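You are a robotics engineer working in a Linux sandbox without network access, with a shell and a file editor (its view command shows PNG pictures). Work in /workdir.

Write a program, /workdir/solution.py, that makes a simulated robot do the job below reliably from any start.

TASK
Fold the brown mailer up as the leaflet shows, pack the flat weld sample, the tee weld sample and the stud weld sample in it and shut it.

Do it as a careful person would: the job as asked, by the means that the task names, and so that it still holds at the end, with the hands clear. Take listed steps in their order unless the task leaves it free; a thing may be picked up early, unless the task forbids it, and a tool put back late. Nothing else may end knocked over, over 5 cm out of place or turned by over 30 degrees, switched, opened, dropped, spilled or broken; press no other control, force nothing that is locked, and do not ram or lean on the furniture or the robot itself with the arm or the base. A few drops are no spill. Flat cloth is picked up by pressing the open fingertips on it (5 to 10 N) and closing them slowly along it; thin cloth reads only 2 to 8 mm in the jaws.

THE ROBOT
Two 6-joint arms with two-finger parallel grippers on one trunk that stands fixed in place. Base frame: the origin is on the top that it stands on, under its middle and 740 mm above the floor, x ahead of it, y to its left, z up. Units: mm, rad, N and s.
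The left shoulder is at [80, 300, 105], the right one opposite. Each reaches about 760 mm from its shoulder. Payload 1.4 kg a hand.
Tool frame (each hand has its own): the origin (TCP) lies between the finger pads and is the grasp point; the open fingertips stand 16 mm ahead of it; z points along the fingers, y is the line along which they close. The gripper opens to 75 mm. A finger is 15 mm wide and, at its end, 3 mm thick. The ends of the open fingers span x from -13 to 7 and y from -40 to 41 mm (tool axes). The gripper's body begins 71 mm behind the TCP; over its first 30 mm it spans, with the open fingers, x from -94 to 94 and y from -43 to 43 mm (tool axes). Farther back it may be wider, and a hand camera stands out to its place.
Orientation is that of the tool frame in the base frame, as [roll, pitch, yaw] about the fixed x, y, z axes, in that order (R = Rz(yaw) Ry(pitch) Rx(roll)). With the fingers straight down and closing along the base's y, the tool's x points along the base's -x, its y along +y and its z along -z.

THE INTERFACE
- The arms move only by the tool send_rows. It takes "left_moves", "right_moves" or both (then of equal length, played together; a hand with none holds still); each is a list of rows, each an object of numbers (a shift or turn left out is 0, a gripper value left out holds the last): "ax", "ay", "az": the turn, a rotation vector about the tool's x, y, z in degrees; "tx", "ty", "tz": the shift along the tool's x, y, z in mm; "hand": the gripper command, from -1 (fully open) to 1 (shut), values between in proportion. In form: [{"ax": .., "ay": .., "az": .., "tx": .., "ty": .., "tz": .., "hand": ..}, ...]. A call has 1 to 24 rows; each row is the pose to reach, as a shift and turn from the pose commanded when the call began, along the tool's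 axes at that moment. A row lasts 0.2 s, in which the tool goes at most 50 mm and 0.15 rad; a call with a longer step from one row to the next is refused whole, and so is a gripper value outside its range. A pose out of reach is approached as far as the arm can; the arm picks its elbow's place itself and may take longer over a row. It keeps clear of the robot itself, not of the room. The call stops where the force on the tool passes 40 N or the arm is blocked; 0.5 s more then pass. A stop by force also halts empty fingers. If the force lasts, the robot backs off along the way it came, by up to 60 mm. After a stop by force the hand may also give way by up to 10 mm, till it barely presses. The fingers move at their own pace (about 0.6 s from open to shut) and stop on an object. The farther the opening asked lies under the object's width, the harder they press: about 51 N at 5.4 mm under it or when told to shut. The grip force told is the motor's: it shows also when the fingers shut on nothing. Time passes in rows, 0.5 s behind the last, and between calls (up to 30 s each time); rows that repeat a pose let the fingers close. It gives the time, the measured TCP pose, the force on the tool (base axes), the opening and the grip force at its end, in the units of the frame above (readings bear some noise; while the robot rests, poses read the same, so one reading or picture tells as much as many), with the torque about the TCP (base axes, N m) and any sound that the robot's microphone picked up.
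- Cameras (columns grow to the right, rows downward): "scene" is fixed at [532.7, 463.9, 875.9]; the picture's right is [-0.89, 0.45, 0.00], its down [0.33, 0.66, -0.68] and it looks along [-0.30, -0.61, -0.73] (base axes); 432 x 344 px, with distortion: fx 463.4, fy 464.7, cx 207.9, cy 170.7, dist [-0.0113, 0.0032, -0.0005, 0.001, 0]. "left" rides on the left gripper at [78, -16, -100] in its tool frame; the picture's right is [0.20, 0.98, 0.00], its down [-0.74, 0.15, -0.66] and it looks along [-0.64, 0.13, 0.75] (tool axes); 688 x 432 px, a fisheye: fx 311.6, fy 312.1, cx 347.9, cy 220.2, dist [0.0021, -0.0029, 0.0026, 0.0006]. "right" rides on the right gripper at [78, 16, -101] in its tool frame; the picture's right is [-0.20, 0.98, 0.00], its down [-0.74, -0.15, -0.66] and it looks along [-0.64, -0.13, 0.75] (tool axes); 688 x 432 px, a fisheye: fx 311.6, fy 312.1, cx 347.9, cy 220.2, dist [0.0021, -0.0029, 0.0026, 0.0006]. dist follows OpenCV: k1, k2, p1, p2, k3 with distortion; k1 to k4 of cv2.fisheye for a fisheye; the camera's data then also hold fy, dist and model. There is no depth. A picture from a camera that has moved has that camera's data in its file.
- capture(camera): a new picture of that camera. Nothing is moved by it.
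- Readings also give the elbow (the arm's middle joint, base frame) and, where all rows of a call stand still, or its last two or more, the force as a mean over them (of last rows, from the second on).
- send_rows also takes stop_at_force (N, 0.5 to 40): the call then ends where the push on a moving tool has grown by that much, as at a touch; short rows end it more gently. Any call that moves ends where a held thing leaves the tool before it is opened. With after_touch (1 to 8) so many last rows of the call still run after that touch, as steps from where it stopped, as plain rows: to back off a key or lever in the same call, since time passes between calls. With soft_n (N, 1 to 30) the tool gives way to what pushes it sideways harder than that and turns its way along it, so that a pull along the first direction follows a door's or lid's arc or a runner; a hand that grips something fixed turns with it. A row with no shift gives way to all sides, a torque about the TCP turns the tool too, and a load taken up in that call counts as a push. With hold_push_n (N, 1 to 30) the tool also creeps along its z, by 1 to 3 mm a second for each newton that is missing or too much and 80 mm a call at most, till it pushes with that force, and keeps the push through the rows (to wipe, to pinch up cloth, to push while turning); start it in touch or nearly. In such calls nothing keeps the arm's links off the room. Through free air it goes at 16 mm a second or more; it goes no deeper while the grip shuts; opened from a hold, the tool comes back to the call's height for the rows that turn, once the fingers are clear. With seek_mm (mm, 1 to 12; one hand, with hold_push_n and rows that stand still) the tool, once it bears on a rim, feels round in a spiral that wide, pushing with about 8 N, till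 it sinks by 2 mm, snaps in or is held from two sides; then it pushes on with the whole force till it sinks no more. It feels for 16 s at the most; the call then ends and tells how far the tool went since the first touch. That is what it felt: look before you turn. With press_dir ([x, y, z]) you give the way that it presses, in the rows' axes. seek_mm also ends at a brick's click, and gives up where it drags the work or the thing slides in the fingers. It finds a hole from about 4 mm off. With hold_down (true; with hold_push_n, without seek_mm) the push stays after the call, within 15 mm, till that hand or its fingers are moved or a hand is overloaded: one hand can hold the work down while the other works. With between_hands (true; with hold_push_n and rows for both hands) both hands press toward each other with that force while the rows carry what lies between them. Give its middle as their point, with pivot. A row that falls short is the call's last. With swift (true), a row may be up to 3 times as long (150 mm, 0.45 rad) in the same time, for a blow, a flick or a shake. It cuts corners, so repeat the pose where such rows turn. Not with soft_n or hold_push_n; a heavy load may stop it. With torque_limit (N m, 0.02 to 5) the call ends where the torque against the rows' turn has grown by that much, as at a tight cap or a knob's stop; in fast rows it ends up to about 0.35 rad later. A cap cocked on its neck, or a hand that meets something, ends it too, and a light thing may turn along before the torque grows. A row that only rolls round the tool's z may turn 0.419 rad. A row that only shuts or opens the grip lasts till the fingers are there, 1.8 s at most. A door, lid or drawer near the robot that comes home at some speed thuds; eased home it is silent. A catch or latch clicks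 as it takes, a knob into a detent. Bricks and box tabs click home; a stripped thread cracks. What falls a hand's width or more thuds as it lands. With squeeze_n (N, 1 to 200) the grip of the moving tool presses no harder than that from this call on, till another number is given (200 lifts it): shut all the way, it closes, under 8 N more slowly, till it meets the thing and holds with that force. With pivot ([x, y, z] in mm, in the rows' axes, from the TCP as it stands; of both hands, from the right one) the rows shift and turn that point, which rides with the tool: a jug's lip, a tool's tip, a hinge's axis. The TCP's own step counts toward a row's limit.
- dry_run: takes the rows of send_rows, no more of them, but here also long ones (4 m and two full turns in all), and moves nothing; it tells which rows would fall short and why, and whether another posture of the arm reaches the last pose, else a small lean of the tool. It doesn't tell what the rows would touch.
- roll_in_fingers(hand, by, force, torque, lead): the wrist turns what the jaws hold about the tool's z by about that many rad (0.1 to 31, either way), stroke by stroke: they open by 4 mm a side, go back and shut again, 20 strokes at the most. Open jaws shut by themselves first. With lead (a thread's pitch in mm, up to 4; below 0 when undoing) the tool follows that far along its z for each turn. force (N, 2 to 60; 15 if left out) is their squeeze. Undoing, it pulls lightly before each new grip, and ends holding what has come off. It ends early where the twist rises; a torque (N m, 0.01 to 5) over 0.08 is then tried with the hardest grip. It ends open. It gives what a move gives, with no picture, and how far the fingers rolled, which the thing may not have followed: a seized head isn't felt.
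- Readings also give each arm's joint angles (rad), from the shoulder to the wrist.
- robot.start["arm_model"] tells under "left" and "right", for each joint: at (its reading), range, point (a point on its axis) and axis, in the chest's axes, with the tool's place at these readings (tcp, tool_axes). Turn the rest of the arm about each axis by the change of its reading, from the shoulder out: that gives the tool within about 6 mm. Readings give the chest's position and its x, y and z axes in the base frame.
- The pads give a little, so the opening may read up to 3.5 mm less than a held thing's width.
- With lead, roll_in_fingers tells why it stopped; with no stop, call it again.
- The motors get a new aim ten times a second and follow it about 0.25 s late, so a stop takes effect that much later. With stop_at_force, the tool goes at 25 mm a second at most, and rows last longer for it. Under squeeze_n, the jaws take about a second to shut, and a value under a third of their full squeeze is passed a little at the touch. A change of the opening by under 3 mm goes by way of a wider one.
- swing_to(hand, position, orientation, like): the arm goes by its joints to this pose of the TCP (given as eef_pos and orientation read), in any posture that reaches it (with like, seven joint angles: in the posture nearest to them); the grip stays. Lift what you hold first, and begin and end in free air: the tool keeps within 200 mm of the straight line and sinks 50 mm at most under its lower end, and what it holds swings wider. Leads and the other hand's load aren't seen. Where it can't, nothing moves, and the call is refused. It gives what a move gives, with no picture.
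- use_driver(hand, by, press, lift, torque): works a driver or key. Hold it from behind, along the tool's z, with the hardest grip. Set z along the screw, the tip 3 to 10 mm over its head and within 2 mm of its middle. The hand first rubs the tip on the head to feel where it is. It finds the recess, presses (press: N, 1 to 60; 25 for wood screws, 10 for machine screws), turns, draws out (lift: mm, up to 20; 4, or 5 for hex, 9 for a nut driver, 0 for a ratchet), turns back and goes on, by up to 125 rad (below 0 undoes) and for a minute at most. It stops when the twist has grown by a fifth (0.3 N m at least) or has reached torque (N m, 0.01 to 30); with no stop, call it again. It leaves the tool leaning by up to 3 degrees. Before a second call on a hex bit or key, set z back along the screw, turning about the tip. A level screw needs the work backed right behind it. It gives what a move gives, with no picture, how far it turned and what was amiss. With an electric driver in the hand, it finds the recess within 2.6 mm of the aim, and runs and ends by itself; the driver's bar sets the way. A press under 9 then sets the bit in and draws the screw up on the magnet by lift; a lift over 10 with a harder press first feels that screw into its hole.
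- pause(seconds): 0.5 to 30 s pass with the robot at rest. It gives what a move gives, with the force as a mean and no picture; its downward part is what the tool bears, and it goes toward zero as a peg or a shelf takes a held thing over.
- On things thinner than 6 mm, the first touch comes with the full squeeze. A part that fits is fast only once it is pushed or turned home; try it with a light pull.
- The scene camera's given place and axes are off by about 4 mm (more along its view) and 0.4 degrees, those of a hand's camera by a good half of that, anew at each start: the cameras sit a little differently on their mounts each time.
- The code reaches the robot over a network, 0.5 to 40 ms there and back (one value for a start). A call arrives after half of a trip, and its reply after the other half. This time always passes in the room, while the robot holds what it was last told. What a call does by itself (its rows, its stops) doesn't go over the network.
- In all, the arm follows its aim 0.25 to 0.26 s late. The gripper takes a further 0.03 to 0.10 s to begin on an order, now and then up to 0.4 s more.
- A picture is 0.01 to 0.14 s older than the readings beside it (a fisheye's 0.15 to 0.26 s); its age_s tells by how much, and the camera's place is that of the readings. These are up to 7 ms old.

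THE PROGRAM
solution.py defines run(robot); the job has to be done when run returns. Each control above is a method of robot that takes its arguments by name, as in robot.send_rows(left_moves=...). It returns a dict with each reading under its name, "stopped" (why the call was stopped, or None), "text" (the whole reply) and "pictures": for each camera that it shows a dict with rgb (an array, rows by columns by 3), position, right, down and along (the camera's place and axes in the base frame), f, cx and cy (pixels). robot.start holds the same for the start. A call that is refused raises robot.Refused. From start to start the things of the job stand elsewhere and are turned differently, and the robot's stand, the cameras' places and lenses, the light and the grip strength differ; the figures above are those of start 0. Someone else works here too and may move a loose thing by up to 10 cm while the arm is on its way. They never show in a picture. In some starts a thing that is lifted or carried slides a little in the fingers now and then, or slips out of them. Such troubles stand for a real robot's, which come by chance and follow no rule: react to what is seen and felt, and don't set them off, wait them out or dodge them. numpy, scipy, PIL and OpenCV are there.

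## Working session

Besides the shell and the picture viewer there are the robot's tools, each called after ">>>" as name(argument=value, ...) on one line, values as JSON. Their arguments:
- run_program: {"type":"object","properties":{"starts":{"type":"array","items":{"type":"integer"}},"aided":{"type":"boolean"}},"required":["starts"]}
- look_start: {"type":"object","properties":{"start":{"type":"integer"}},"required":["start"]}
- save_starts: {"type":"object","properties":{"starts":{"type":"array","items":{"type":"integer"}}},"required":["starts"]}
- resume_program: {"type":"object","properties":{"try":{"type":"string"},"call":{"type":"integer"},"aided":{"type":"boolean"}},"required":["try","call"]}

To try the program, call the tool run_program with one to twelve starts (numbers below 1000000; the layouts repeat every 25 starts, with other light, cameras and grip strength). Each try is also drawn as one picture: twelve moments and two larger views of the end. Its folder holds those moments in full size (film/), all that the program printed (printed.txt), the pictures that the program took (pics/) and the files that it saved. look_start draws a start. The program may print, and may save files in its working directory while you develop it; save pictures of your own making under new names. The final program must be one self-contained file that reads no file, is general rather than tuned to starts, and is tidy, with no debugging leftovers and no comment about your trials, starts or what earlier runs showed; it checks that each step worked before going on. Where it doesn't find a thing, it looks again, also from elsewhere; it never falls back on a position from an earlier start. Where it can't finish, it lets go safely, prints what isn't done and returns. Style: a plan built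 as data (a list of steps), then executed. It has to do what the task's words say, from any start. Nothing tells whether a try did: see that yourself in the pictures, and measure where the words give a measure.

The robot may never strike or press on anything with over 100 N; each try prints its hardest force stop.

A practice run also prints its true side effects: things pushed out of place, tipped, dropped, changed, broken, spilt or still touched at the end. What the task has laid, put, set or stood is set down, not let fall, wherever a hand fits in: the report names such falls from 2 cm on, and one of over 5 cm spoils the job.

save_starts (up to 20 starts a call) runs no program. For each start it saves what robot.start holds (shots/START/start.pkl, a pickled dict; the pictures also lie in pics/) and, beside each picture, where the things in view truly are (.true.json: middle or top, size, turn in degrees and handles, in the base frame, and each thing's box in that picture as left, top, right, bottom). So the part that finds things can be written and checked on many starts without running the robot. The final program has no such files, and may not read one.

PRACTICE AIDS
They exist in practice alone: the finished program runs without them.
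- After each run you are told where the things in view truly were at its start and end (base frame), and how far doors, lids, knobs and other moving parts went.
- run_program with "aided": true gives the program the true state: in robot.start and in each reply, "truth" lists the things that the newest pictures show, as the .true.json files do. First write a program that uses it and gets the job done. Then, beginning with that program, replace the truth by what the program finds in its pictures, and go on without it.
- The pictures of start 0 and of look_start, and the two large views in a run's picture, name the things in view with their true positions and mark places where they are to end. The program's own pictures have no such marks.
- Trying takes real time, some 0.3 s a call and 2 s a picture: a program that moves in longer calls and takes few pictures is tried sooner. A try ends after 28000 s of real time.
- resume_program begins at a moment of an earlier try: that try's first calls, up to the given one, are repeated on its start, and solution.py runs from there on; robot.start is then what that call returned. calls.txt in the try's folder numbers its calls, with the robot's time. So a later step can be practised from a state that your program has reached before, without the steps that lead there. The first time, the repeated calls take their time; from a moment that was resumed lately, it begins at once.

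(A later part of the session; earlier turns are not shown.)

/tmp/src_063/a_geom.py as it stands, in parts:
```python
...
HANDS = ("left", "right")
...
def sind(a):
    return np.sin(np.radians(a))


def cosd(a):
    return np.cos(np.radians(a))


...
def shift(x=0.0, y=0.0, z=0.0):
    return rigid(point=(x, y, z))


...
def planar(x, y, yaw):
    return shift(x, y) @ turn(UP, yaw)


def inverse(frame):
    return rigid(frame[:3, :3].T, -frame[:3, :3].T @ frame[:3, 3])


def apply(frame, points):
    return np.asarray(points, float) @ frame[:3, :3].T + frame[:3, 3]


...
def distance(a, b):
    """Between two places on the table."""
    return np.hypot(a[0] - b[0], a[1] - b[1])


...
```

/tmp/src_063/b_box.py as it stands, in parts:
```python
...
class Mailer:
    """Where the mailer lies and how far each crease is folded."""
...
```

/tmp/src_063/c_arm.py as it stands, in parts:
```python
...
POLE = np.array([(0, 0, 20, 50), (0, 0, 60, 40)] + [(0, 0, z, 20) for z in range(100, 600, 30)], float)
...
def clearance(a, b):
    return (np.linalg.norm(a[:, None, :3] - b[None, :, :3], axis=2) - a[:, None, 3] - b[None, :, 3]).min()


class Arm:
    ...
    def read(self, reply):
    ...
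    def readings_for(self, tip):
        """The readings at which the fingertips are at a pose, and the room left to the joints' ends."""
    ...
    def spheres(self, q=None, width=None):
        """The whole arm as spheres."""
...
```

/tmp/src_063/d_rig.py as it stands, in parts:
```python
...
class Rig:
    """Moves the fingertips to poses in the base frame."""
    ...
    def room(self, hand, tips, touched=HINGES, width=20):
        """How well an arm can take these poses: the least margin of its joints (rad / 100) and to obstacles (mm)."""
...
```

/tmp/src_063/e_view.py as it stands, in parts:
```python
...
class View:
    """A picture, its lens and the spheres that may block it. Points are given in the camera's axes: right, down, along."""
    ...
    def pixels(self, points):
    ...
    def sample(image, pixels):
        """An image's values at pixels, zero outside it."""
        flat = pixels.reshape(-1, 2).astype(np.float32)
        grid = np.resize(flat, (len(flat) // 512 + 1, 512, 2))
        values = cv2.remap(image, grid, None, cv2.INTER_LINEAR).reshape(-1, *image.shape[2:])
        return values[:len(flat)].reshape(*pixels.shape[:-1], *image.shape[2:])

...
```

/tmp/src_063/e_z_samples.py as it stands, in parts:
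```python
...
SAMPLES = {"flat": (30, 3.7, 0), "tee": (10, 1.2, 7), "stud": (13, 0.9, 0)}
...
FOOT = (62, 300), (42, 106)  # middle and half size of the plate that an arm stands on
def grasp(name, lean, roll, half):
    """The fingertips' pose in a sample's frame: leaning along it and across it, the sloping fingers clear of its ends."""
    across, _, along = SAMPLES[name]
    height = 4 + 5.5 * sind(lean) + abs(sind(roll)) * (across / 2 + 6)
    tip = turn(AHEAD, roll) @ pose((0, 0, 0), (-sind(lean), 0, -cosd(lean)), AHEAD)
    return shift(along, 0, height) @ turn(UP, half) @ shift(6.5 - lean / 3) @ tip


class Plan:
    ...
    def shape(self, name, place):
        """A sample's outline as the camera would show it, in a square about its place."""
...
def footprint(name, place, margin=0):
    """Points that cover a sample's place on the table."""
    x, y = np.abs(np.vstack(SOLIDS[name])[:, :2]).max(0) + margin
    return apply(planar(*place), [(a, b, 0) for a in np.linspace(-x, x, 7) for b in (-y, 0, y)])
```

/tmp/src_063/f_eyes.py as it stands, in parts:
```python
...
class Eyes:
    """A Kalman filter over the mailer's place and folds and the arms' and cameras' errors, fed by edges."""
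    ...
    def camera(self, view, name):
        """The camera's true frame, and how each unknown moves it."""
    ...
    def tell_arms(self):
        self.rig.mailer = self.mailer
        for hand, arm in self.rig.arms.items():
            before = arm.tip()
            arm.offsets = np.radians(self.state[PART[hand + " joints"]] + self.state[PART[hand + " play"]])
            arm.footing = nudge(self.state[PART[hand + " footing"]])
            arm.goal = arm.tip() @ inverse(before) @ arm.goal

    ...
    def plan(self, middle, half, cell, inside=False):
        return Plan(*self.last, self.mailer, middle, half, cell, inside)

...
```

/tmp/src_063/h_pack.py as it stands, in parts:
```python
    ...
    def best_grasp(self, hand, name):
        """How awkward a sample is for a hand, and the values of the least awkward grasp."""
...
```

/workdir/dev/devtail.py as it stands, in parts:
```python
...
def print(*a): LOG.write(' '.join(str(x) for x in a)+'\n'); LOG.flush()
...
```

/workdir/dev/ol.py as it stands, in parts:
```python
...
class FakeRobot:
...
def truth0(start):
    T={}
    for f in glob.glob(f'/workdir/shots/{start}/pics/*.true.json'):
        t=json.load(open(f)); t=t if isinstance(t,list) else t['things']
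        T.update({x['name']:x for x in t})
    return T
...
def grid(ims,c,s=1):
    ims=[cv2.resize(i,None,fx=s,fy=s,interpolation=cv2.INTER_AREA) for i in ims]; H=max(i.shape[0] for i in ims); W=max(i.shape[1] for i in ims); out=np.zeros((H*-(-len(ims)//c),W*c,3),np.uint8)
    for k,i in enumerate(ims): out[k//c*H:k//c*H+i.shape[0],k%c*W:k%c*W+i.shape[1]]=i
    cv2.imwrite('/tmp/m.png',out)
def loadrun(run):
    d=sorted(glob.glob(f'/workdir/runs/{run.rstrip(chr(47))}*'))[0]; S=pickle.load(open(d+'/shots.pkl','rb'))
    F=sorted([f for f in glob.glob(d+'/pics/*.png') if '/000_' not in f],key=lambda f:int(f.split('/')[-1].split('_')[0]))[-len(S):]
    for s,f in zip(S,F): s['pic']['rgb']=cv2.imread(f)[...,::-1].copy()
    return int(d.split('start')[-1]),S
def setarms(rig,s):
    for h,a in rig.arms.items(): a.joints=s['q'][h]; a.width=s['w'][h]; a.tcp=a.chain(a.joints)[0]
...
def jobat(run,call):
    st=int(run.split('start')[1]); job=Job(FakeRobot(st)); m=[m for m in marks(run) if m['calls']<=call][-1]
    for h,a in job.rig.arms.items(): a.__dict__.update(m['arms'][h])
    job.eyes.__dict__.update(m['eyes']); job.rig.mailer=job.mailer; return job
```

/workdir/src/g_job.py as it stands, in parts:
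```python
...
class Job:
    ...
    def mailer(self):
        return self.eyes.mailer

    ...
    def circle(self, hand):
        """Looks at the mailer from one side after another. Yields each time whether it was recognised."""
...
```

```bash
cd /workdir; ls runs/063_start3/ runs/063_start3/film; ls runs/063_start3/pics | head -40; cat /tmp/w2.py
```

```text
runs/063_start3/:
calls.txt
film
film.png
log.txt
marks.pkl
pics
printed.txt
shots.pkl
solution.py

runs/063_start3/film:
00_0s.png
01_23s.png
02_51s.png
03_90s.png
04_120s.png
05_154s.png
06_203s.png
07_252s.png
08_317s.png
09_431s.png
10_509s.png
11_602s.png
000_left.json
000_left.png
000_right.json
000_right.png
000_scene.json
000_scene.png
002_scene.json
002_scene.png
005_right.json
005_right.png
009_right.json
009_right.png
013_right.json
013_right.png
016_right.json
016_right.png
022_left.json
022_left.png
026_left.json
026_left.png
030_left.json
030_left.png
034_left.json
034_left.png
040_left.json
040_left.png
046_left.json
046_left.png
073_right.json
073_right.png
094_right.json
094_right.png
099_left.json
099_left.png
104_left.json
104_left.png
109_right.json
109_right.png
115_left.json
115_left.png
exec(open('/workdir/dev/ol.py').read())
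ims=[]
for run,call,name in (('062_start12',659,'tee'),('062_start5',666,'tee'),('062_start7',629,'tee'),('062_start5',708,'stud')):
    st,S=loadrun(run); rig=Rig(FakeRobot(st)); eyes=Eyes(rig); W={}
    for s in S:
        eyes.state,eyes.doubt=map(np.copy,s['prior']); cam=s['cam']
        if eyes.mailer.angles['front']<5: W[cam]=max(View(s['pic']).warm,W.get(cam,0))
        if s['call']!=call: continue
        setarms(rig,s); eyes.tell_arms(); v=View(s['pic'],rig.spheres()); v.warm=np.clip(v.warm,W[cam]-0.03,W[cam]); eyes.last=v,eyes.camera(v,cam)[0]
        c=s['things'][name+' weld sample']['centre']; p=eyes.plan(c,100,1)
        g=lambda a:cv2.resize(cv2.cvtColor(np.uint8(255*np.clip(a,0,1)),cv2.COLOR_GRAY2BGR),(300,300))
        rgb=cv2.resize(np.uint8(v.sample(v.rgb,v.pixels(apply(inverse(eyes.last[1]),p.ground))))[...,::-1],(300,300))
        ims.append(np.hstack([cv2.resize(s['pic']['rgb'][...,::-1],(478,300)),rgb,g(p.metal),g(p.odd)]))
cv2.imwrite('/tmp/m.png',np.vstack(ims))
```

```bash
cd /workdir; grep -nE "samples|flat|Trying|==|STOP" runs/063_start24/log.txt | sed 's/  */ /g' | cut -c1-130 | awk -F: '$1<330' | head -60; cat > /tmp/v1.py <<'EOF'
exec(open('/workdir/dev/ol.py').read())
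import sys
run,name,c0,c1=sys.argv[1],sys.argv[2],int(sys.argv[3]),int(sys.argv[4])
st,S=loadrun(run); rig=Rig(FakeRobot(st)); eyes=Eyes(rig); W={}; ims=[]
P=[s['things'][name+' weld sample']['centre'] for s in S if s['call']<=c1 and name+' weld sample' in s['things']][-1]; print(P)
for s in S:
    eyes.state,eyes.doubt=map(np.copy,s['prior']); cam=s['cam']
    if eyes.mailer.angles['front']<5: W[cam]=max(View(s['pic']).warm,W.get(cam,0))
    if not c0<=s['call']<=c1: continue
    setarms(rig,s); eyes.tell_arms(); v=View(s['pic'],rig.spheres()); v.warm=np.clip(v.warm,W[cam]-0.03,W[cam]); eyes.last=v,eyes.camera(v,cam)[0]
    q=apply(inverse(eyes.last[1]),P); px=v.pixels(q)
    if q[2]<0 or not(0<px[0]<v.rgb.shape[1] and 0<px[1]<v.rgb.shape[0]): continue
    p=eyes.plan(P,100,1)
    g=lambda a:cv2.resize(cv2.cvtColor(np.uint8(255*np.clip(a,0,1)),cv2.COLOR_GRAY2BGR),(200,200))
    rgb=cv2.resize(np.uint8(v.sample(v.rgb,v.pixels(apply(inverse(eyes.last[1]),p.ground))))[...,::-1],(200,200))
    im=np.ascontiguousarray(s['pic']['rgb'][...,::-1]); cv2.circle(im,tuple(int(a) for a in px),30,(0,0,255),2); cv2.putText(im,'%d %s'%(s['call'],cam),(10,40),0,1.3,(0,255,255),3)
    ims.append(np.hstack([cv2.resize(im,(318,200)),rgb,g(p.metal*.6+.4*p.seen)]))
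    print(s['call'],cam,px,'eye',eyes.last[1][:3,3])
grid(ims[:12],2)
EOF
python3 /tmp/v1.py 063_start3 stud 84 160
```

```text
2:== 2 0 find the mailer t=1
4:5 samples tee 0.55 d-541,79,100 flat 0.49 d195,-106,13
6:8 samples tee 0.61 d1,-4,5
8:11 samples tee 0.48 d-125,19,20
10:14 samples stud 0.69 d3,3,0
11:== 14 1 aim the right hand t=20
13:18 samples tee 0.59 d3,-1,3 stud 0.56 d2,-2,0
15:21 samples stud 0.54 d2,2,0 flat 0.66 d4,1,0
17:24 samples stud 0.85 d2,-3,0 tee 0.54 d-450,-186,-65
19:27 samples 
20:== 27 2 aim the left hand t=44
21:32 samples flat 0.66 d18,3,0
22:36 samples flat 0.77 d6,2,-2 tee 0.68 d-125,36,166
23:37 l 265,89,35 e 0,2,0 F 0,-2,2 w63.8/0 flat:99,177,9/-7/t0 
24:38 l 269,90,7 e -2,5,14 F 2,1,5 w63.4/0 STOP stopped in row 4 (left hand): the force on the tool passed its limit at 44 N (the 
25:Trying to clear the flat sample away: the flat sample isn't in the left hand.
30:== 50 recovered t=82
31:55 samples flat 0.63 d13,-2,1
32:60 samples flat 0.77 d3,-1,1 stud 0.63 d3,-1,0
34:65 r 220,135,7 e 1,-3,12 F -2,-2,3 w63.9/0 STOP row 3 (row 3: the arm would meet the robot's body; short by 10.0 mm and 0.0 rad
35:66 r 221,132,18 e 0,4,1 F 2,-1,8 w0.0/43 flat:95,191,9/-7/t0 
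36:Trying to clear the flat sample away: the flat sample isn't in the right hand.
41:== 78 recovered t=120
42:82 samples flat 0.54 d1,-3,5 stud 0.61 d1,0,2
43:86 samples 
44:90 samples stud 0.92 d-3,0,0 tee 0.58 d-204,99,-76
45:94 samples 
46:98 samples flat 0.62 d-162,328,7
47:102 samples 
48:105 samples flat 0.57 d-198,328,7
49:108 samples flat 0.66 d-464,-845,-83
50:112 samples stud 0.86 d0,-2,-2 flat 0.54 d1,-4,7 tee 0.78 d1,-1,3
51:117 samples tee 0.52 d-548,-115,111
52:121 samples 
53:124 samples 
54:127 samples tee 0.73 d-2,3,5 flat 0.60 d152,328,7
55:130 samples 
56:133 samples tee 0.65 d0,1,1 stud 0.59 d1,1,0 flat 0.60 d158,324,7
57:Trying to clear the flat sample away: the right hand has no room at the flat sample.
62:== 142 recovered t=224
63:== 142 3 clear the flat sample away t=224
64:147 samples stud 0.85 d0,-3,-4 tee 0.90 d1,-2,1
73:== 163 4 clear the tee sample away t=260
74:168 samples stud 0.89 d-1,-4,-2 flat 0.56 d0,-5,7
82:== 182 5 clear the stud sample away t=288
107:== 240 6 raise the front wall t=399
108:== 240 7 square the front wall t=399
126:== 287 8 raise the first side's edge t=481
148:== 344 9 raise the second side's edge t=578
166:== 392 10 fold the first back ear t=672
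194:== 456 11 fold the second back ear t=801
200:== 484 12 fold the first front ear t=856
207:== 509 13 fold the second front ear t=904
291:== 634 14 fold the back wall and one side t=1102
[-35.0, 221.0, 11.0]
85 left [245.4 206. ] eye [ 94.1 143.3 189.9]
89 right [580.  343.9] eye [ 281.  -375.7  268.5]
108 left [ 33.  103.4] eye [243.2 213.2 264.7]
113 right [469.2 315. ] eye [ 245.6 -209.9  263.8]
141 right [508.4 202.5] eye [  72.4 -135.9  256.7]
152 left [  7.8 158.6] eye [278.7 378.2 270.2]
154 scene [313.6 158. ] eye [605.  356.9 880.8]
```

View /tmp/m.png

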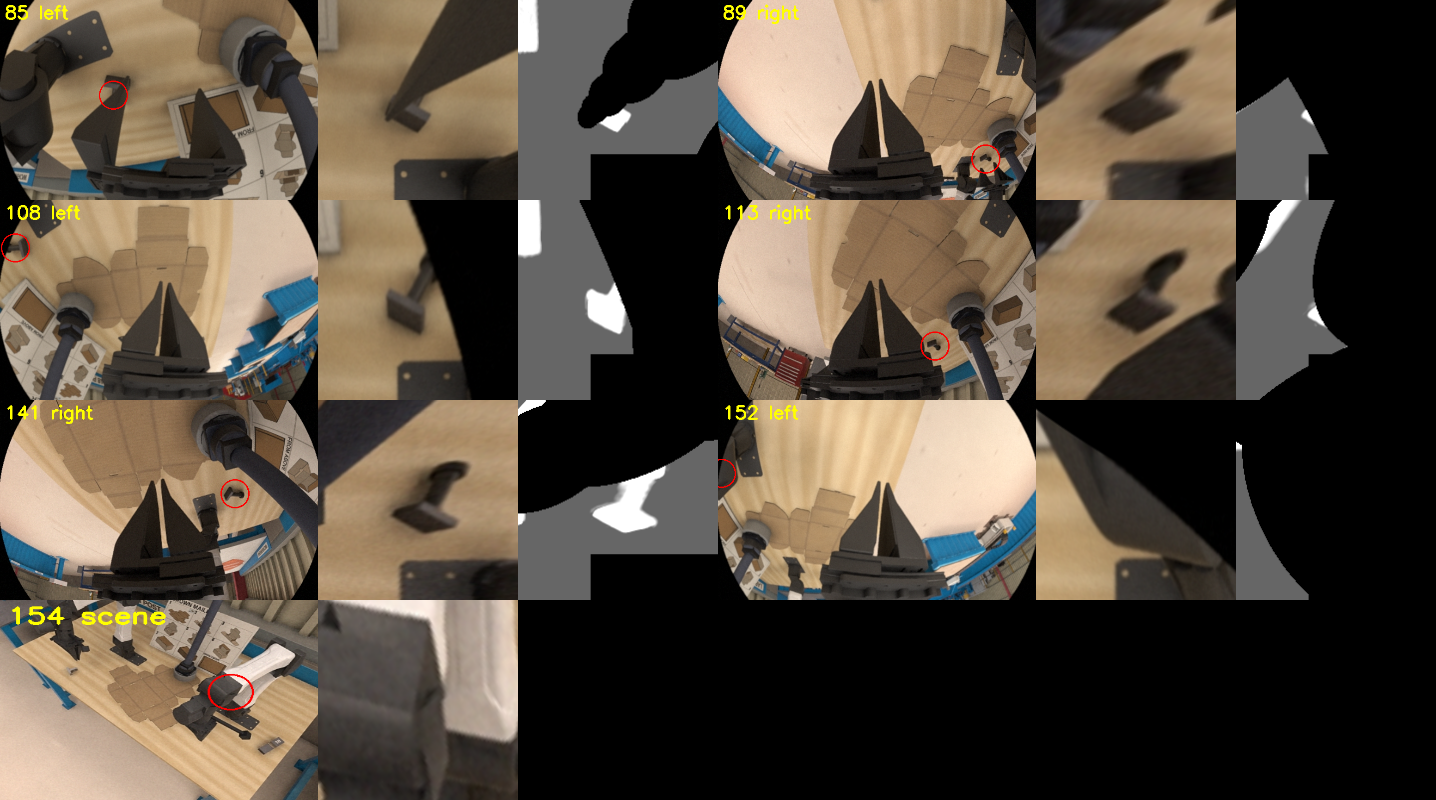

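```bash
cd /workdir; python3 /tmp/v1.py 063_start24 flat 30 135; cat > /tmp/g5.py <<'EOF'
exec(open('/workdir/dev/ol.py').read())
for run,call,name,pl in (('063_start3',85,'stud',(-35,221,152)),('063_start24',50,'flat',(99,177,-7)),('063_start24',78,'flat',(95,191,-7))):
    job=jobat(run,call); job.eyes.sightings[name]=[(1,pl)]
    print(run,pl,[job.best_grasp(h,name) for h in HANDS], job.mailer.place)
st,S=loadrun('063_start24'); print([(s['call'],s['things']['flat weld sample']['centre'],s['things']['flat weld sample']['yaw']) for s in S[:12] if 'flat weld sample' in s['things']])
EOF
python3 /tmp/g5.py; cat src/c_arm.py
```

```text
[95.0, 191.0, 9.0]
32 left [635.6  76.1] eye [310.7 223.6 277.6]
36 left [334.5  16.4] eye [ 83.7 169.3 193.8]
42 scene [257.3 228.3] eye [ 698.6  965.2 1354.2]
50 right [470.2 248.1] eye [  82.5 -174.3  235.4]
55 right [295.   48.9] eye [ 71.  175.5 193.3]
60 right [371.2 109.3] eye [ 22.9 172.3 194. ]
69 scene [257.5 228.4] eye [ 698.4  963.9 1353.7]
78 right [467.8 247.7] eye [  81.4 -171.3  224.3]
82 right [364.2 121.4] eye [ 11.2 148.5 193.8]
90 left [ 95.8 173.8] eye [283.3 376.2 274.8]
94 right [528.  340.7] eye [ 280.8 -376.2  254.5]
112 left [136.4  60.1] eye [245.6 210.1 269.1]
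117 right [410.2 288.1] eye [ 245.  -209.4  254.1]
135 scene [257.6 228.4] eye [ 698.1  963.1 1353.8]
063_start3 (-35, 221, 152) [(np.float64(102.80615343067825), (12, 0, 180)), (np.float64(211.93889296147213), (38, 8, 180))] [224.1 -50.2  75.1]
063_start24 (99, 177, -7) [(np.float64(76.8631302023766), (0, -16, 180)), (np.float64(48.26120438779999), (0, -16, 180))] [176.3 -70.4  76.4]
063_start24 (95, 191, -7) [(np.float64(134.4175427511505), (0, -16, 180)), (np.float64(107.36766560127403), (0, -16, 180))] [176.9 -69.7  76.5]
[(2, [149.0, 211.0, 9.0], 2.0), (5, [149.0, 211.0, 9.0], 2.0), (8, [149.0, 211.0, 9.0], 2.0), (11, [149.0, 211.0, 9.0], 2.0), (14, [149.0, 211.0, 9.0], 2.0), (18, [149.0, 211.0, 9.0], 2.0), (21, [149.0, 211.0, 9.0], 2.0), (24, [149.0, 211.0, 9.0], 2.0), (27, [149.0, 211.0, 9.0], 2.0), (32, [149.0, 211.0, 9.0], 2.0), (36, [149.0, 211.0, 9.0], 2.0), (42, [97.0, 176.0, 9.0], -7.0)]

# ---------------------------------------------------------------- the arms
# All hand poses are those of the point between the fingertips, with the tool's axes.

JOINTS = [0, 1, 3, 4, 5, 6]
FINGERTIP = shift(1.5, 0, 16)
HALF_TURN = turn(UP, 180)
STRAIGHT_ELBOW = 0.45
STIFFNESS = np.array([300, 450, 450, 11, 12, 11.0])  # N m / rad, of the joints' servos
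FLEX = np.array([0, 0.5, 0, 10, 10, 10]) / 1000  # rad / N m, unseen by the motors
POLE = np.array([(0, 0, 20, 50), (0, 0, 60, 40)] + [(0, 0, z, 20) for z in range(100, 600, 30)], float)


def hand_spheres(width, side):
    """The hand as spheres (x, y, z, radius) in the tool frame."""
    spheres = [(-80, 0, -102, 15), (10, 4 * side, -118, 8), (35, 8 * side, -113, 8), (58, 12 * side, -108, 8),
               (81, 16 * side, -103, 16)]
    spheres += [(-44, 0, z, 31) for z in (-110, -140, -172)] + [(x, 0, -76, 18) for x in (-5, -42, -78)]
    for sign in (-1, 1):
        spheres += [(x, sign * max(32, width / 2 + 20), -74, 17) for x in (-5, -42, -78)]
        spheres += [(x, sign * (width / 2 + r - 2), z, r) for x, z, r in (
            (4, 13, 3), (-2, 13, 3), (3, 5, 4), (-7, 5, 4), (2, -7, 6), (-15, -7, 6), (0, -24, 9), (-26, -24, 9),
            (-3, -45, 13), (-28, -45, 13), (-50, -50, 11))]
    return np.array(spheres, float)


def clearance(a, b):
    return (np.linalg.norm(a[:, None, :3] - b[None, :, :3], axis=2) - a[:, None, 3] - b[None, :, 3]).min()


class Arm:
    """One arm's kinematics, with the errors of its joints and its footing that the pictures have shown."""

    def __init__(self, start, name):
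        model, chest = start["arm_model"][name], np.array(start["chest position"])
        self.name, self.side = name, 1 if name == "right" else -1
        self.home = np.array(model["at"])[JOINTS]
        self.range = np.array(model["range"])[JOINTS]
        self.range[2, 0] = STRAIGHT_ELBOW
        self.points = np.array(model["point"])[JOINTS] + chest
        self.axes = np.array([unit(axis) for axis in np.array(model["axis"])[JOINTS]])
        u, _, v = np.linalg.svd(np.array(model["tool_axes"]).T)
        self.tool = rigid(u @ v, np.array(model["tcp"]) + chest)
        self.foot = self.points[0] * (1, 1, 0)
        self.offsets, self.footing = np.zeros(6), np.eye(4)
        self.trim, self.load = np.zeros(6), POLE[:0]
        self.joints = self.home
        self.read(start)
        self.commanded, self.goal = self.tcp, self.tip()

    def read(self, reply):
        name = self.name
        self.tcp = rigid(Rotation.from_euler("xyz", reply[name + "_orientation"]).as_matrix(),
                         reply[name + "_eef_pos"])
        self.joints = self.solve(self.tcp, np.array(reply[name + "_joint angles"])[JOINTS])[0]
        self.width = reply[name + "_width"]
        self.gripping = self.width > 1 and reply[name + "_finger_force"] > 3
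        self.force = np.array(reply[name + "_contact_force"])

    def chain(self, q):
        """The tool frame, and each joint's point and axis."""
        matrix, offset, points, axes = np.eye(3), np.zeros(3), [], []
        for point, axis, angle in zip(self.points, self.axes, q - self.home):
            points.append(matrix @ point + offset)
            axes.append(matrix @ axis)
            matrix = matrix @ rotation(axis * angle)
            offset = points[-1] - matrix @ point
        return rigid(matrix, offset) @ self.tool, np.array(points), np.array(axes)

    def solve(self, tcp, q, slack=0.4, stiff=200):
        """Joint angles near q, and up to some slack past their ends, for a tool frame; and the error left."""
        low, high = self.range[:, 0] - slack, self.range[:, 1] + slack
        low[2] = self.range[2, 0]
        for _ in range(60):
            now, points, axes = self.chain(q)
            error = np.r_[tcp[:3, 3] - now[:3, 3], stiff * turn_of(tcp[:3, :3] @ now[:3, :3].T)]
            jacobian = np.vstack([np.cross(axes, now[:3, 3] - points).T, stiff * axes.T])
            free = np.ones(6, bool)
            for _ in range(2):
                step = (jacobian * free).T @ np.linalg.solve(jacobian * free @ jacobian.T + 9 * np.eye(6), error)
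                free &= ~((q <= low) & (step < 0) | (q >= high) & (step > 0))
            if np.abs(step).max() < 1e-4:
                break
            q = np.clip(q + step * min(1, 0.4 / np.abs(step).max()), low, high)
        return q, error

    def within(self, q):
        return np.clip(q, self.range[:, 0] + 0.012, self.range[:, 1] - 0.012)

    def sag(self, q):
        """How far the links' weight bends the joints beyond their readings."""
        tcp, points, axes = self.chain(q)
        masses = ((1.3, points[1:3].mean(0), 2), (1.0, points[2:4].mean(0), 3), (0.45, points[3:5].mean(0), 4),
                  (0.4, points[5], 5), (0.8, apply(tcp, (-35, 0, -80)), 6))
        torque = np.zeros(6)
        for mass, middle, n in masses:
            torque[:n] -= 9.81e-3 * mass * np.cross(axes[:n], middle - points[:n])[:, 2]
        return FLEX * torque

    def tip(self, q=None):
        """Where the fingertips truly are at these readings."""
        q = self.joints if q is None else q
        return self.footing @ self.chain(q + self.offsets + self.sag(q))[0] @ FINGERTIP

    def readings_for(self, tip):
        """The readings at which the fingertips are at a pose, and the room left to the joints' ends."""
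        tcp, q = inverse(self.footing) @ tip @ inverse(FINGERTIP), self.home.copy()
        away = tcp[:3, 3] - 200 * tcp[:3, 2] - self.points[0]
        q[0] = self.axes[0, 2] * np.arctan2(away[1], away[0])
        now, _, axes = self.chain(q)
        q[5] = np.clip(turn_of(tcp[:3, :3] @ now[:3, :3].T) @ axes[5], -2, 2)
        q, error = self.solve(tcp, q)
        q = q - self.offsets - self.sag(q)
        return q, min(*(q - self.range[:, 0]), *(self.range[:, 1] - q), 0.5 - np.linalg.norm(error) / 2)

    def nearest(self, tip, q):
        """Readings near q for a pose, the hand leaning where a joint is at its end; and how far they miss it."""
        bend = self.offsets + self.sag(q)
        true = copy(self)
        true.home, true.tool = self.home - bend, self.tool @ FINGERTIP
        q, error = true.solve(inverse(self.footing) @ tip, self.within(q), -0.012, 15)
        return q, np.linalg.norm(error[:3])

    def aside(self, degrees):
        """A pose in the air, with the arm swung outward by an angle."""
        out = apply(turn(UP, -degrees * self.side), AHEAD)
        return pose(self.foot + 270 * out + 140 * UP, 0.2 * out - UP, -out)

    def lean_for(self, q, point, force):
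        """How far the command has to lead the joints for the hand to push with a force at a point."""
        _, points, axes = self.chain(q)
        return np.cross(axes, point - points) @ force / 1000 / STIFFNESS

    def spheres(self, q=None, width=None):
        """The whole arm as spheres."""
        tcp, points, axes = self.chain((self.joints if q is None else q) + self.offsets)
        tcp, points = self.footing @ tcp, apply(self.footing, points)
        hand = np.vstack([self.load, hand_spheres(self.width if width is None else width, self.side)])
        motor = axes[4] * np.sign((points[4] - points[5]) @ axes[4])
        wrist = points[4] - motor * ((points[4] - points[5]) @ motor)
        links = [(*(wrist + 55 * motor), 34), (*(wrist + 82 * motor), 34), (*points[3], 46),
                 (*((points[3] + wrist + 50 * motor) / 2), 36), (*points[2], 48)]
        links += [(*(points[2] + (points[3] - points[2]) * part), 38) for part in (0.2, 0.4, 0.6, 0.8)]
        links += [(*(points[1] + (points[2] - points[1]) * part), 36) for part in (0.8, 0.6, 0.4, 0.2)]
        links += [(*points[1], 48), (*points[0][:2], 40, 45)]
        return np.vstack([np.c_[apply(tcp, hand[:, :3]), hand[:, 3]], links])
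```

View /tmp/m.png

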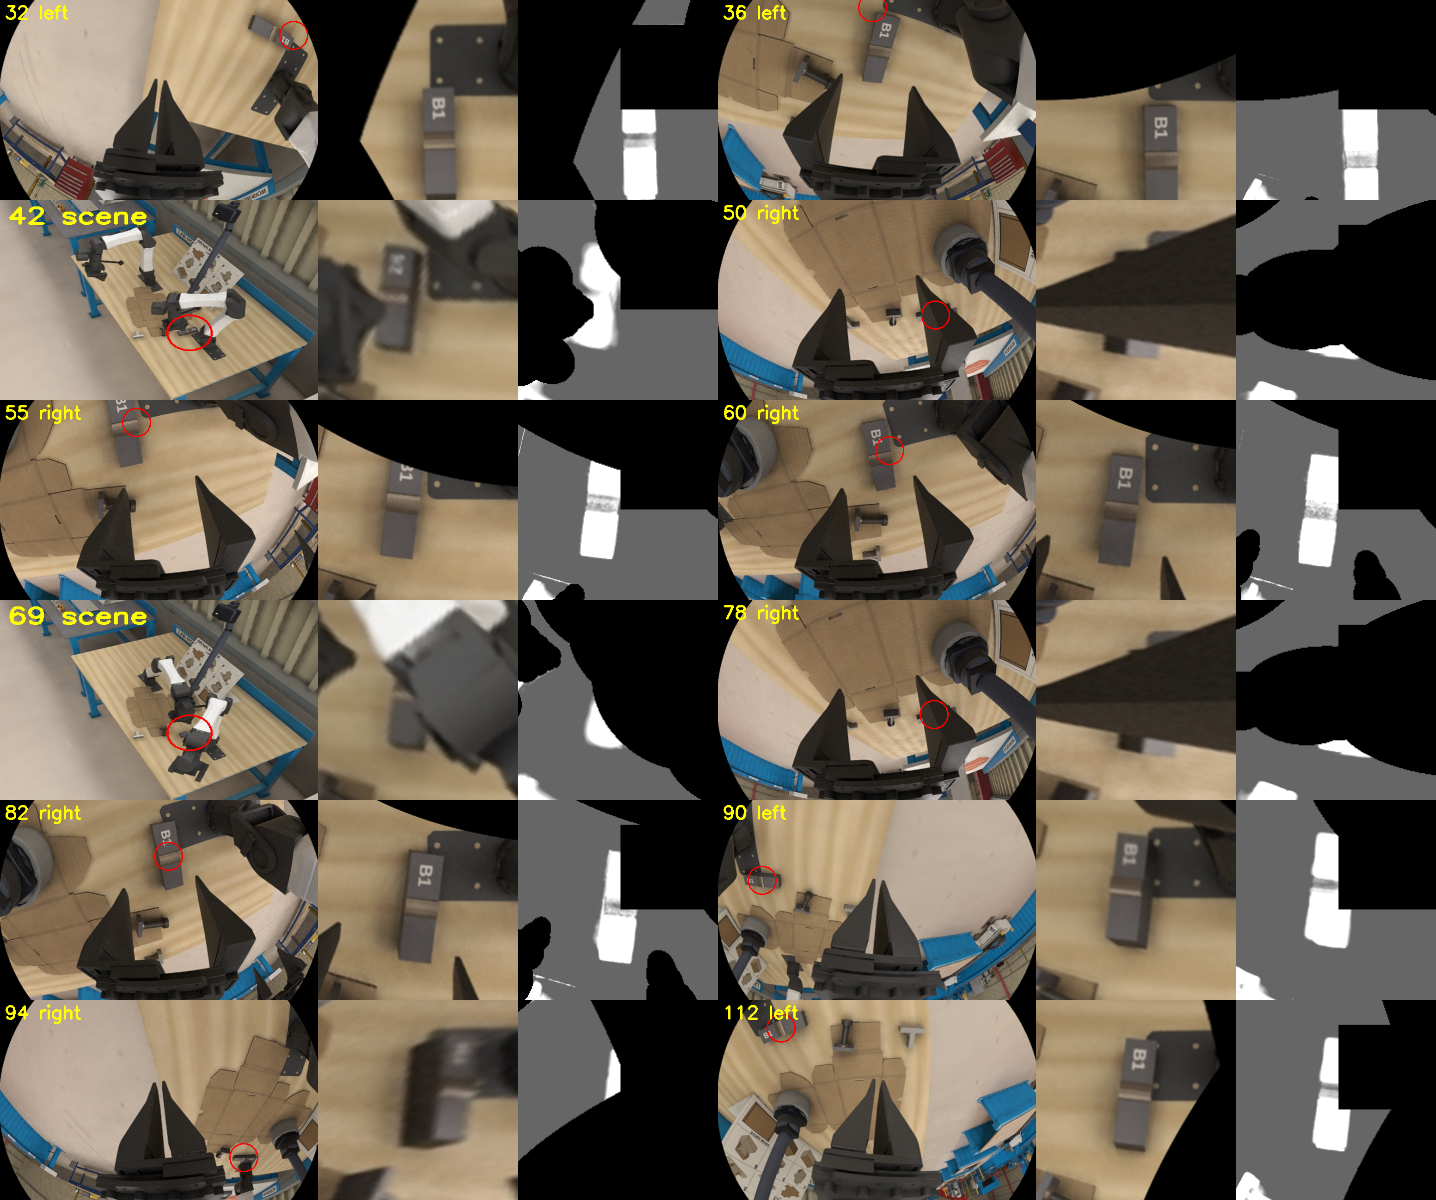

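```bash
cd /workdir; cat > /tmp/g6.py <<'EOF'
exec(open('/workdir/dev/ol.py').read())
for s in range(25):
    T=truth0(s); print(s,[(n[:4],[int(v) for v in T[n]['centre'][:2]],int(T[n]['yaw'])) for n in T if 'sample' in n])
job=jobat('063_start3',85); rig=job.rig; arm=rig.arms['left']
print(np.degrees(arm.range))
pl=(-35,221,152)
for lean in (0,12,25,38,50):
  for half in (0,180):
    out=[]
    for roll in (-32,-16,0,16,32):
        tip=planar(*pl)@grasp('stud',lean,roll,half); q,r=arm.readings_for(tip)
        out.append('%4d/%4d'%(100*r,rig.room('left',[tip,tip@shift(z=-50)],(),47)))
    print(lean,half,out,np.degrees(q).round())
EOF
python3 /tmp/g6.py
```

```text
0 [('flat', [189, 89], 157), ('tee ', [8, 102], 55), ('stud', [315, 6], 55)]
1 [('flat', [294, 95], -63), ('tee ', [208, 31], 153), ('stud', [87, -75], 94)]
2 [('flat', [211, 122], 7), ('tee ', [225, 212], -174), ('stud', [87, 85], 52)]
3 [('flat', [326, 233], 83), ('tee ', [134, 122], -169), ('stud', [-3, 135], 159)]
4 [('flat', [335, 131], -151), ('tee ', [156, 86], 74), ('stud', [115, -10], -178)]
5 [('flat', [232, 581], -152), ('stud', [51, 667], 157)]
6 [('flat', [175, 482], -148), ('tee ', [56, 541], 172), ('stud', [185, 382], 3)]
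7 [('flat', [72, 652], 50), ('tee ', [169, 505], -8), ('stud', [65, 526], 175)]
8 [('flat', [208, 213], 12), ('tee ', [271, 70], -25), ('stud', [81, 132], 152)]
9 [('flat', [37, 149], -155), ('tee ', [329, 241], 5), ('stud', [361, 51], 167)]
10 [('flat', [291, 41], -13), ('tee ', [172, 223], 66), ('stud', [117, -31], -82)]
11 [('flat', [139, 166], -70), ('tee ', [262, 158], 128), ('stud', [-3, 146], -93)]
12 [('flat', [379, -15], 112), ('tee ', [337, 97], -83), ('stud', [108, 84], -141)]
13 [('flat', [263, 112], -64), ('tee ', [363, 48], -6), ('stud', [103, 72], -91)]
14 [('flat', [311, 157], -155), ('tee ', [129, 152], 97), ('stud', [178, 68], -40)]
15 [('flat', [313, 585], 17), ('tee ', [203, 625], -74), ('stud', [-4, 506], -16)]
16 [('flat', [260, 54], -172), ('tee ', [184, 138], -36), ('stud', [90, 70], -135)]
17 [('flat', [315, -97], -74), ('tee ', [296, 118], 104), ('stud', [235, 6], -33)]
18 [('flat', [223, 51], 174), ('tee ', [369, -94], -97), ('stud', [336, 87], 54)]
19 [('flat', [106, 469], 4), ('tee ', [166, 587], -103), ('stud', [343, 540], -14)]
20 [('flat', [166, 580], -56), ('tee ', [175, 396], 16), ('stud', [46, 571], -84)]
21 [('flat', [243, 62], 38), ('tee ', [86, 148], -33), ('stud', [7, 166], 112)]
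22 [('flat', [509, -535], -126), ('tee ', [657, -259], -139), ('stud', [529, -352], 116)]
23 [('flat', [275, -51], -91), ('tee ', [220, 201], -36), ('stud', [116, 14], 154)]
24 [('flat', [149, 211], 2), ('tee ', [322, 87], 166), ('stud', [203, 127], 64)]
[[-148.   173. ]
 [ -88.   118. ]
 [  25.8  175. ]
 [ -88.    88. ]
 [   2.   178. ]
 [-118.   118. ]]
0 0 ['  28/ -45', '  38/ -28', '  31/ -21', '  18/ -41', '-3172/ -99'] [-172.  -72.  163.   72.  119.  139.]
0 180 [' -29/ -49', '   0/ -17', '  26/ -34', '  42/ -57', '  30/ -81'] [143.   8. 126.  70.  73. -70.]
12 0 ['  22/ -69', '  19/ -48', '   4/ -34', ' -22/ -99', '-3951/ -99'] [-172.  -61.  161.   65.  116.  139.]
12 180 [' -36/ -99', '  18/ -34', '  45/  -8', '  49/ -20', '  31/ -43'] [135.   5. 128.  70.  66. -76.]
25 0 ['  15/ -93', '   0/ -75', ' -21/ -99', '-4702/ -99', '-2166/ -99'] [-134.  -23.  157.   80.  112. -143.]
25 180 ['   2/ -99', '  28/ -47', '  42/ -15', '  47/   0', '  31/ -18'] [125.   4. 131.  70.  57. -84.]
38 0 ['   2/-132', ' -17/-108', '-310/ -99', '-5342/ -99', '-2397/ -99'] [-143.   -4.  151.   79.  111. -143.]
38 180 ['  14/ -99', '  26/ -50', '  38/ -20', '  40/  -1', '  29/ -30'] [116.   5. 133.  71.  49. -94.]
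50 0 ['  -9/-163', ' -32/ -99', '-1380/ -99', '-6067/ -99', '-2420/ -99'] [-151.   11.  143.   81.  111. -143.]
50 180 ['-432/ -99', ' -24/ -99', '   0/ -99', '  14/  -3', '  23/ -29'] [ 107.    8.  135.   74.   42. -104.]
```

```bash
cd /workdir; cat > /tmp/g6.py <<'EOF'
exec(open('/workdir/dev/ol.py').read())
job=jobat('063_start3',85); rig=job.rig; arm=rig.arms['left']
pl=(-35,221,152)
for lean in (0,12,25,38):
  for roll in (-16,0,16,32):
        tip=planar(*pl)@grasp('stud',lean,roll,180); q,r=arm.readings_for(tip); S=arm.spheres(q,47)
        print(lean,roll,'joint %d pole %d self %d table %d rear %d'%(100*r,clearance(S,POLE),clearance(S[:-13],S[-5:])-15,10+min(z-radius for _,_,z,radius in S[:-1] if radius>14),80+min(x-radius+.35*z for x,_,z,radius in S[:-2])))
import json
for s in range(25):
    T=truth0(s); print(s,[(n,T[n].get('centre'),T[n].get('size'),T[n].get('yaw')) for n in T if 'sample' not in n and 'mailer' not in n][:3])
EOF
python3 /tmp/g6.py; python3 - <<'EOF'
import cv2,numpy as np
ims=[cv2.resize(cv2.imread('/workdir/shots/%d/pics/000_scene.png'%s),(288,229)) for s in range(25)]
for k,i in enumerate(ims): cv2.putText(i,str(k),(5,25),0,.8,(0,0,255),2)
cv2.imwrite('/tmp/m.png',np.vstack([np.hstack(ims[k:k+5]) for k in range(0,25,5)]))
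EOF
```

```text
0 -16 joint 0 pole 147 self -12 table 64 rear -11
0 0 joint 26 pole 136 self 0 table 64 rear -34
0 16 joint 42 pole 119 self 20 table 64 rear -57
0 32 joint 30 pole 95 self 41 table 57 rear -81
12 -16 joint 18 pole 147 self -22 table 64 rear 13
12 0 joint 45 pole 126 self -8 table 64 rear -4
12 16 joint 49 pole 109 self 13 table 64 rear -20
12 32 joint 31 pole 91 self 38 table 58 rear -43
25 -16 joint 28 pole 138 self -28 table 64 rear 34
25 0 joint 42 pole 102 self -15 table 64 rear 18
25 16 joint 47 pole 70 self 6 table 64 rear 0
25 32 joint 31 pole 50 self 30 table 55 rear -18
38 -16 joint 26 pole 102 self -25 table 43 rear 32
38 0 joint 38 pole 60 self -16 table 45 rear 27
38 16 joint 40 pole 28 self 0 table 52 rear 21
38 32 joint 29 pole 11 self 23 table 48 rear 2
0 []
1 []
2 []
3 []
4 []
5 []
6 []
7 []
8 []
9 []
10 []
11 []
12 []
13 []
14 []
15 []
16 []
17 []
18 []
19 []
20 []
21 []
22 []
23 []
24 []
```

View /tmp/m.png

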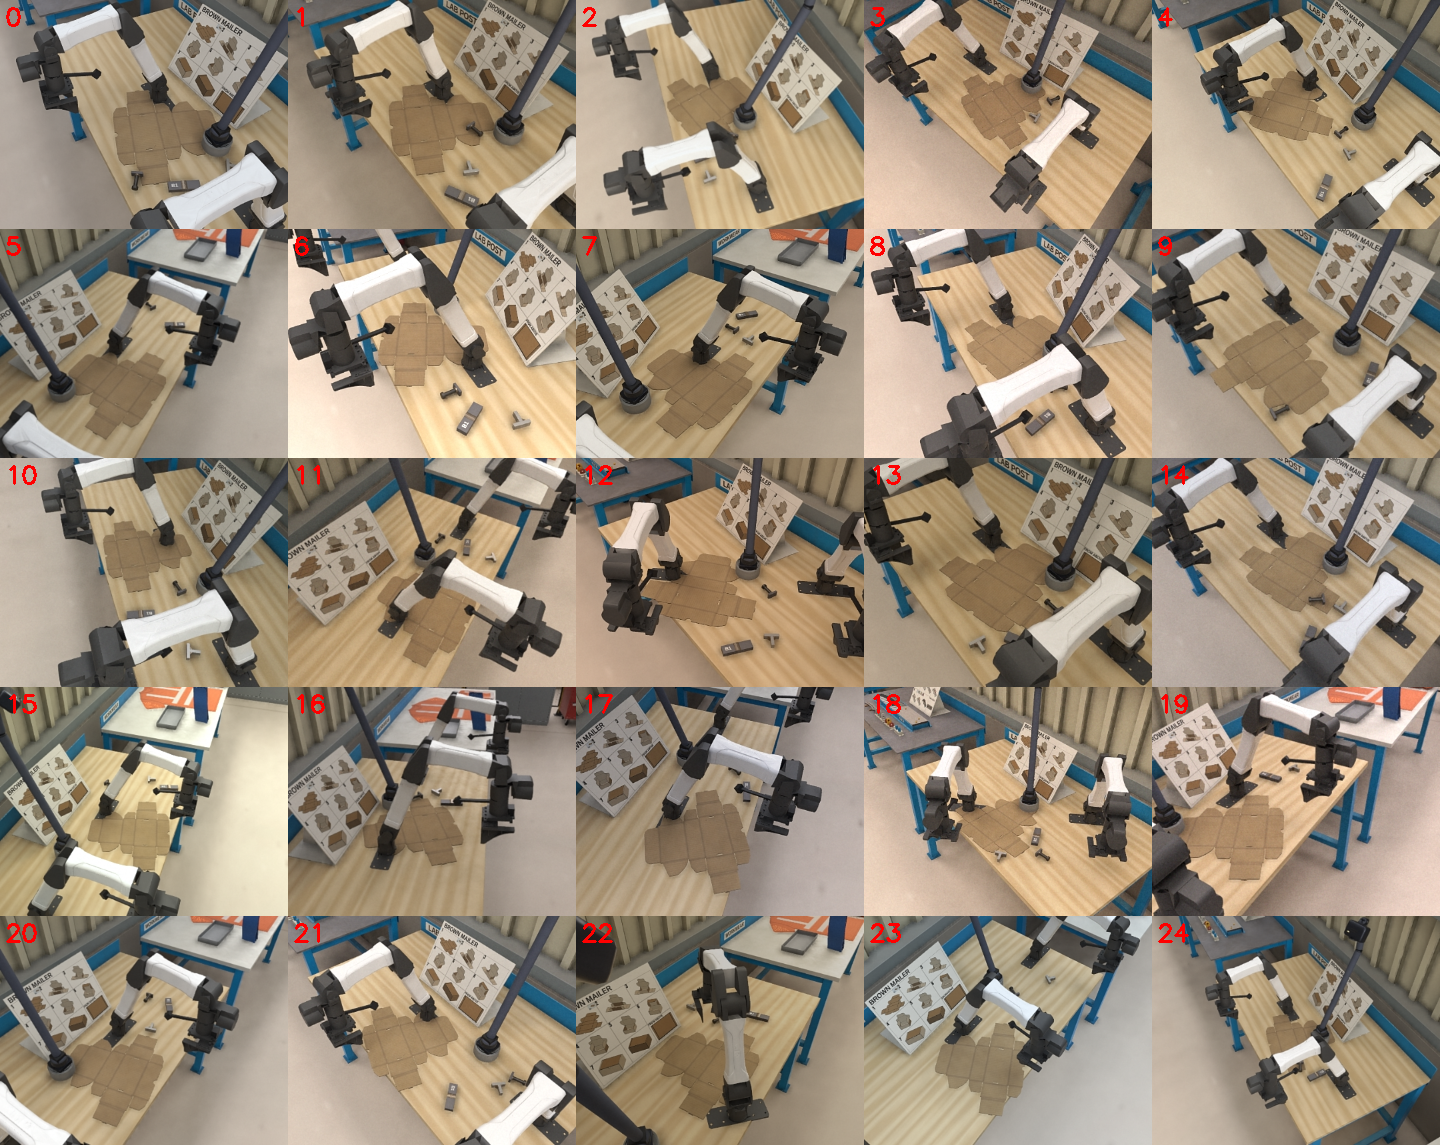

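```bash
cd /workdir; cat > /tmp/g7.py <<'EOF'
exec(open('/workdir/dev/ol.py').read())
rng=np.random.default_rng(1)
job=Job(FakeRobot(3)); rig=job.rig; rig.mailer=Mailer(np.array([900.,0,0]))
def plate(S):
    d=np.abs(np.abs(S[:,:2])*np.c_[np.sign(S[:,0]),np.ones(len(S))]-FOOT[0])-FOOT[1]
    return (np.linalg.norm(np.c_[d.clip(0),(S[:,2]-10).clip(0)],axis=1)-S[:,3]).min()
def grasp2(name,lean,roll,half,al): return shift(al)@grasp(name,lean,roll,half)
def best(hand,name,place,ext):
    arm=rig.arms[hand]; out=[]
    rolls=(0,8,-8,16,-16)+((28,-28) if ext else ())
    for al,lean,roll,half in product((0,25,-25) if ext and name=='flat' else (0,),(0,12,25,38),rolls,(0,180)):
        base=lean+1.2*abs(roll)+min(roll**2/12,30)+abs(al)*.6
        if out and base-2>min(out)[0]: continue
        tip=planar(*place)@grasp2(name,lean,roll,half,al); w=SAMPLES[name][0]+34
        room=rig.room(hand,[tip,tip@shift(z=-50)],(),w)
        if room>-30:
            S=arm.spheres(arm.readings_for(tip)[0],w); room=min(room,10+3*plate(S[:-2]))
        cost=base+4*max(0,14-room)-0.02*min(room,60)
        if cost<200: cost+=2*max(0,50-clearance(S,POLE[3:]))
        out.append((cost,(lean,roll,half,al),room))
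    c=min(out); return c[0]+0.1*max(0,distance(place,arm.foot)-420),c[1],c[2]
res=[]; t=time.time()
for s in range(25):
    if s==22: continue
    T=truth0(s)
    for n in SAMPLES:
        k=T.get(n+' weld sample')
        if not k: continue
        for _ in range(2):
            a=rng.uniform(0,360); r=rng.uniform(50,100); p=(k['centre'][0]+r*cosd(a),k['centre'][1]+r*sind(a),k['yaw']+(90 if n=='tee' else 0)+rng.uniform(-10,10))
            f=footprint(n,p)
            if plate(np.c_[f,np.zeros(len(f))])<1 or np.linalg.norm(f[:,:2],axis=1).min()<52: continue
            a=min(best(h,n,p,0) for h in HANDS); b=min(best(h,n,p,1) for h in HANDS) if a[0]>40 else a
            res.append((a[0],b[0]))
            if a[0]>50: print(s,n,np.round(p),'%.0f %s r%.0f'%a,'| %.0f %s r%.0f'%b)
res=np.array(res); print(len(res),(res>50).mean(0)*100,(res>110).mean(0)*100,time.time()-t)
EOF
python3 /tmp/g7.py; grep -hE "^[0-9]+ ([lr] |wait).*(flat|tee|stud):" runs/06[123]_*/log.txt | wc -l
```

```text
1 stud [ 31. -81.  96.] 170 (12, 16, 0, 0) r5 | 107 (0, 28, 0, 0) r22
1 stud [ 100. -155.  102.] 60 (25, 8, 0, 0) r19 | 60 (25, 8, 0, 0) r19
614Traceback (most recent call last):
  File "/tmp/g7.py", line 33, in <module>
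    a=min(best(h,n,p,0) for h in HANDS); b=min(best(h,n,p,1) for h in HANDS) if a[0]>40 else a
  File "/tmp/g7.py", line 33, in <genexpr>
    a=min(best(h,n,p,0) for h in HANDS); b=min(best(h,n,p,1) for h in HANDS) if a[0]>40 else a
          ~~~~^^^^^^^^^
  File "/tmp/g7.py", line 19, in best
    if cost<200: cost+=2*max(0,50-clearance(S,POLE[3:]))
                                            ^
UnboundLocalError: cannot access local variable 'S' where it is not associated with a value
```

```bash
cd /workdir; sed -i 's/if cost<200: cost+=/if cost<170 and room>-30: cost+=/' /tmp/g7.py; python3 /tmp/g7.py; for d in runs/06[123]_*; do echo $d $(grep -hE "^[0-9]+ ([lr] |wait).*(flat|tee|stud):" $d/log.txt | grep -E "wait|w(6|7|4)[0-9]" | grep -E "wait| w[0-9.]+/[01] " | sed -E 's/ +/ /g; s/^([0-9]+) .*((flat|tee|stud):[-0-9,]+).*/\1 \2/' | head -5 | tr '\n' ';'); done
```

```text
1 stud [ 31. -81.  96.] 170 (12, 16, 0, 0) r5 | 107 (0, 28, 0, 0) r22
1 stud [ 100. -155.  102.] 60 (25, 8, 0, 0) r19 | 60 (25, 8, 0, 0) r19
6 stud [167. 329.   1.] 238 (0, 16, 180, 0) r-35 | 192 (0, 28, 180, 0) r-18
10 stud [ 46. -87. -79.] 133 (0, 16, 180, 0) r10 | 92 (0, 28, 180, 0) r33
11 stud [ 53.  80. -91.] 83 (12, -16, 0, 0) r26 | 63 (0, -28, 0, 0) r19
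11 stud [-24. 233. -98.] 113 (0, -8, 180, 0) r-10 | 113 (0, -8, 180, 0) r-10
12 stud [  95.   22. -148.] 52 (0, -16, 0, 0) r17 | 52 (0, -16, 0, 0) r17
21 tee [53. 63. 54.] 61 (38, 0, 0, 0) r25 | 61 (38, 0, 0, 0) r25
23 stud [ 77. -37. 158.] 67 (38, 0, 180, 0) r27 | 67 (38, 0, 180, 0) r27
24 flat [188. 282.  -7.] 201 (0, -16, 180, 0) r-26 | 116 (12, 28, 0, 25) r12
127 [7.9 7.9] [3.9 2.4] 20.65604257583618
runs/061_start0
runs/061_start1
runs/061_start11
runs/061_start12
runs/061_start3
runs/061_start7
runs/062_start0
runs/062_start1 83 tee:185,-18,9;923 tee:181,-66,12;
runs/062_start11 32 flat:187,112,9;33 flat:190,107,9;
runs/062_start12
runs/062_start17
runs/062_start24
runs/062_start3
runs/062_start5
runs/062_start7
runs/062_start9
runs/063_start10 760 tee:-5,-520,9;
runs/063_start11
runs/063_start13
runs/063_start14
runs/063_start18
runs/063_start2
runs/063_start24 37 flat:99,177,9;
runs/063_start3 83 stud:-13,163,11;84 stud:-35,221,11;
runs/063_start4
runs/063_start6
runs/063_start8
runs/063_start9 97 tee:334,167,9;
```

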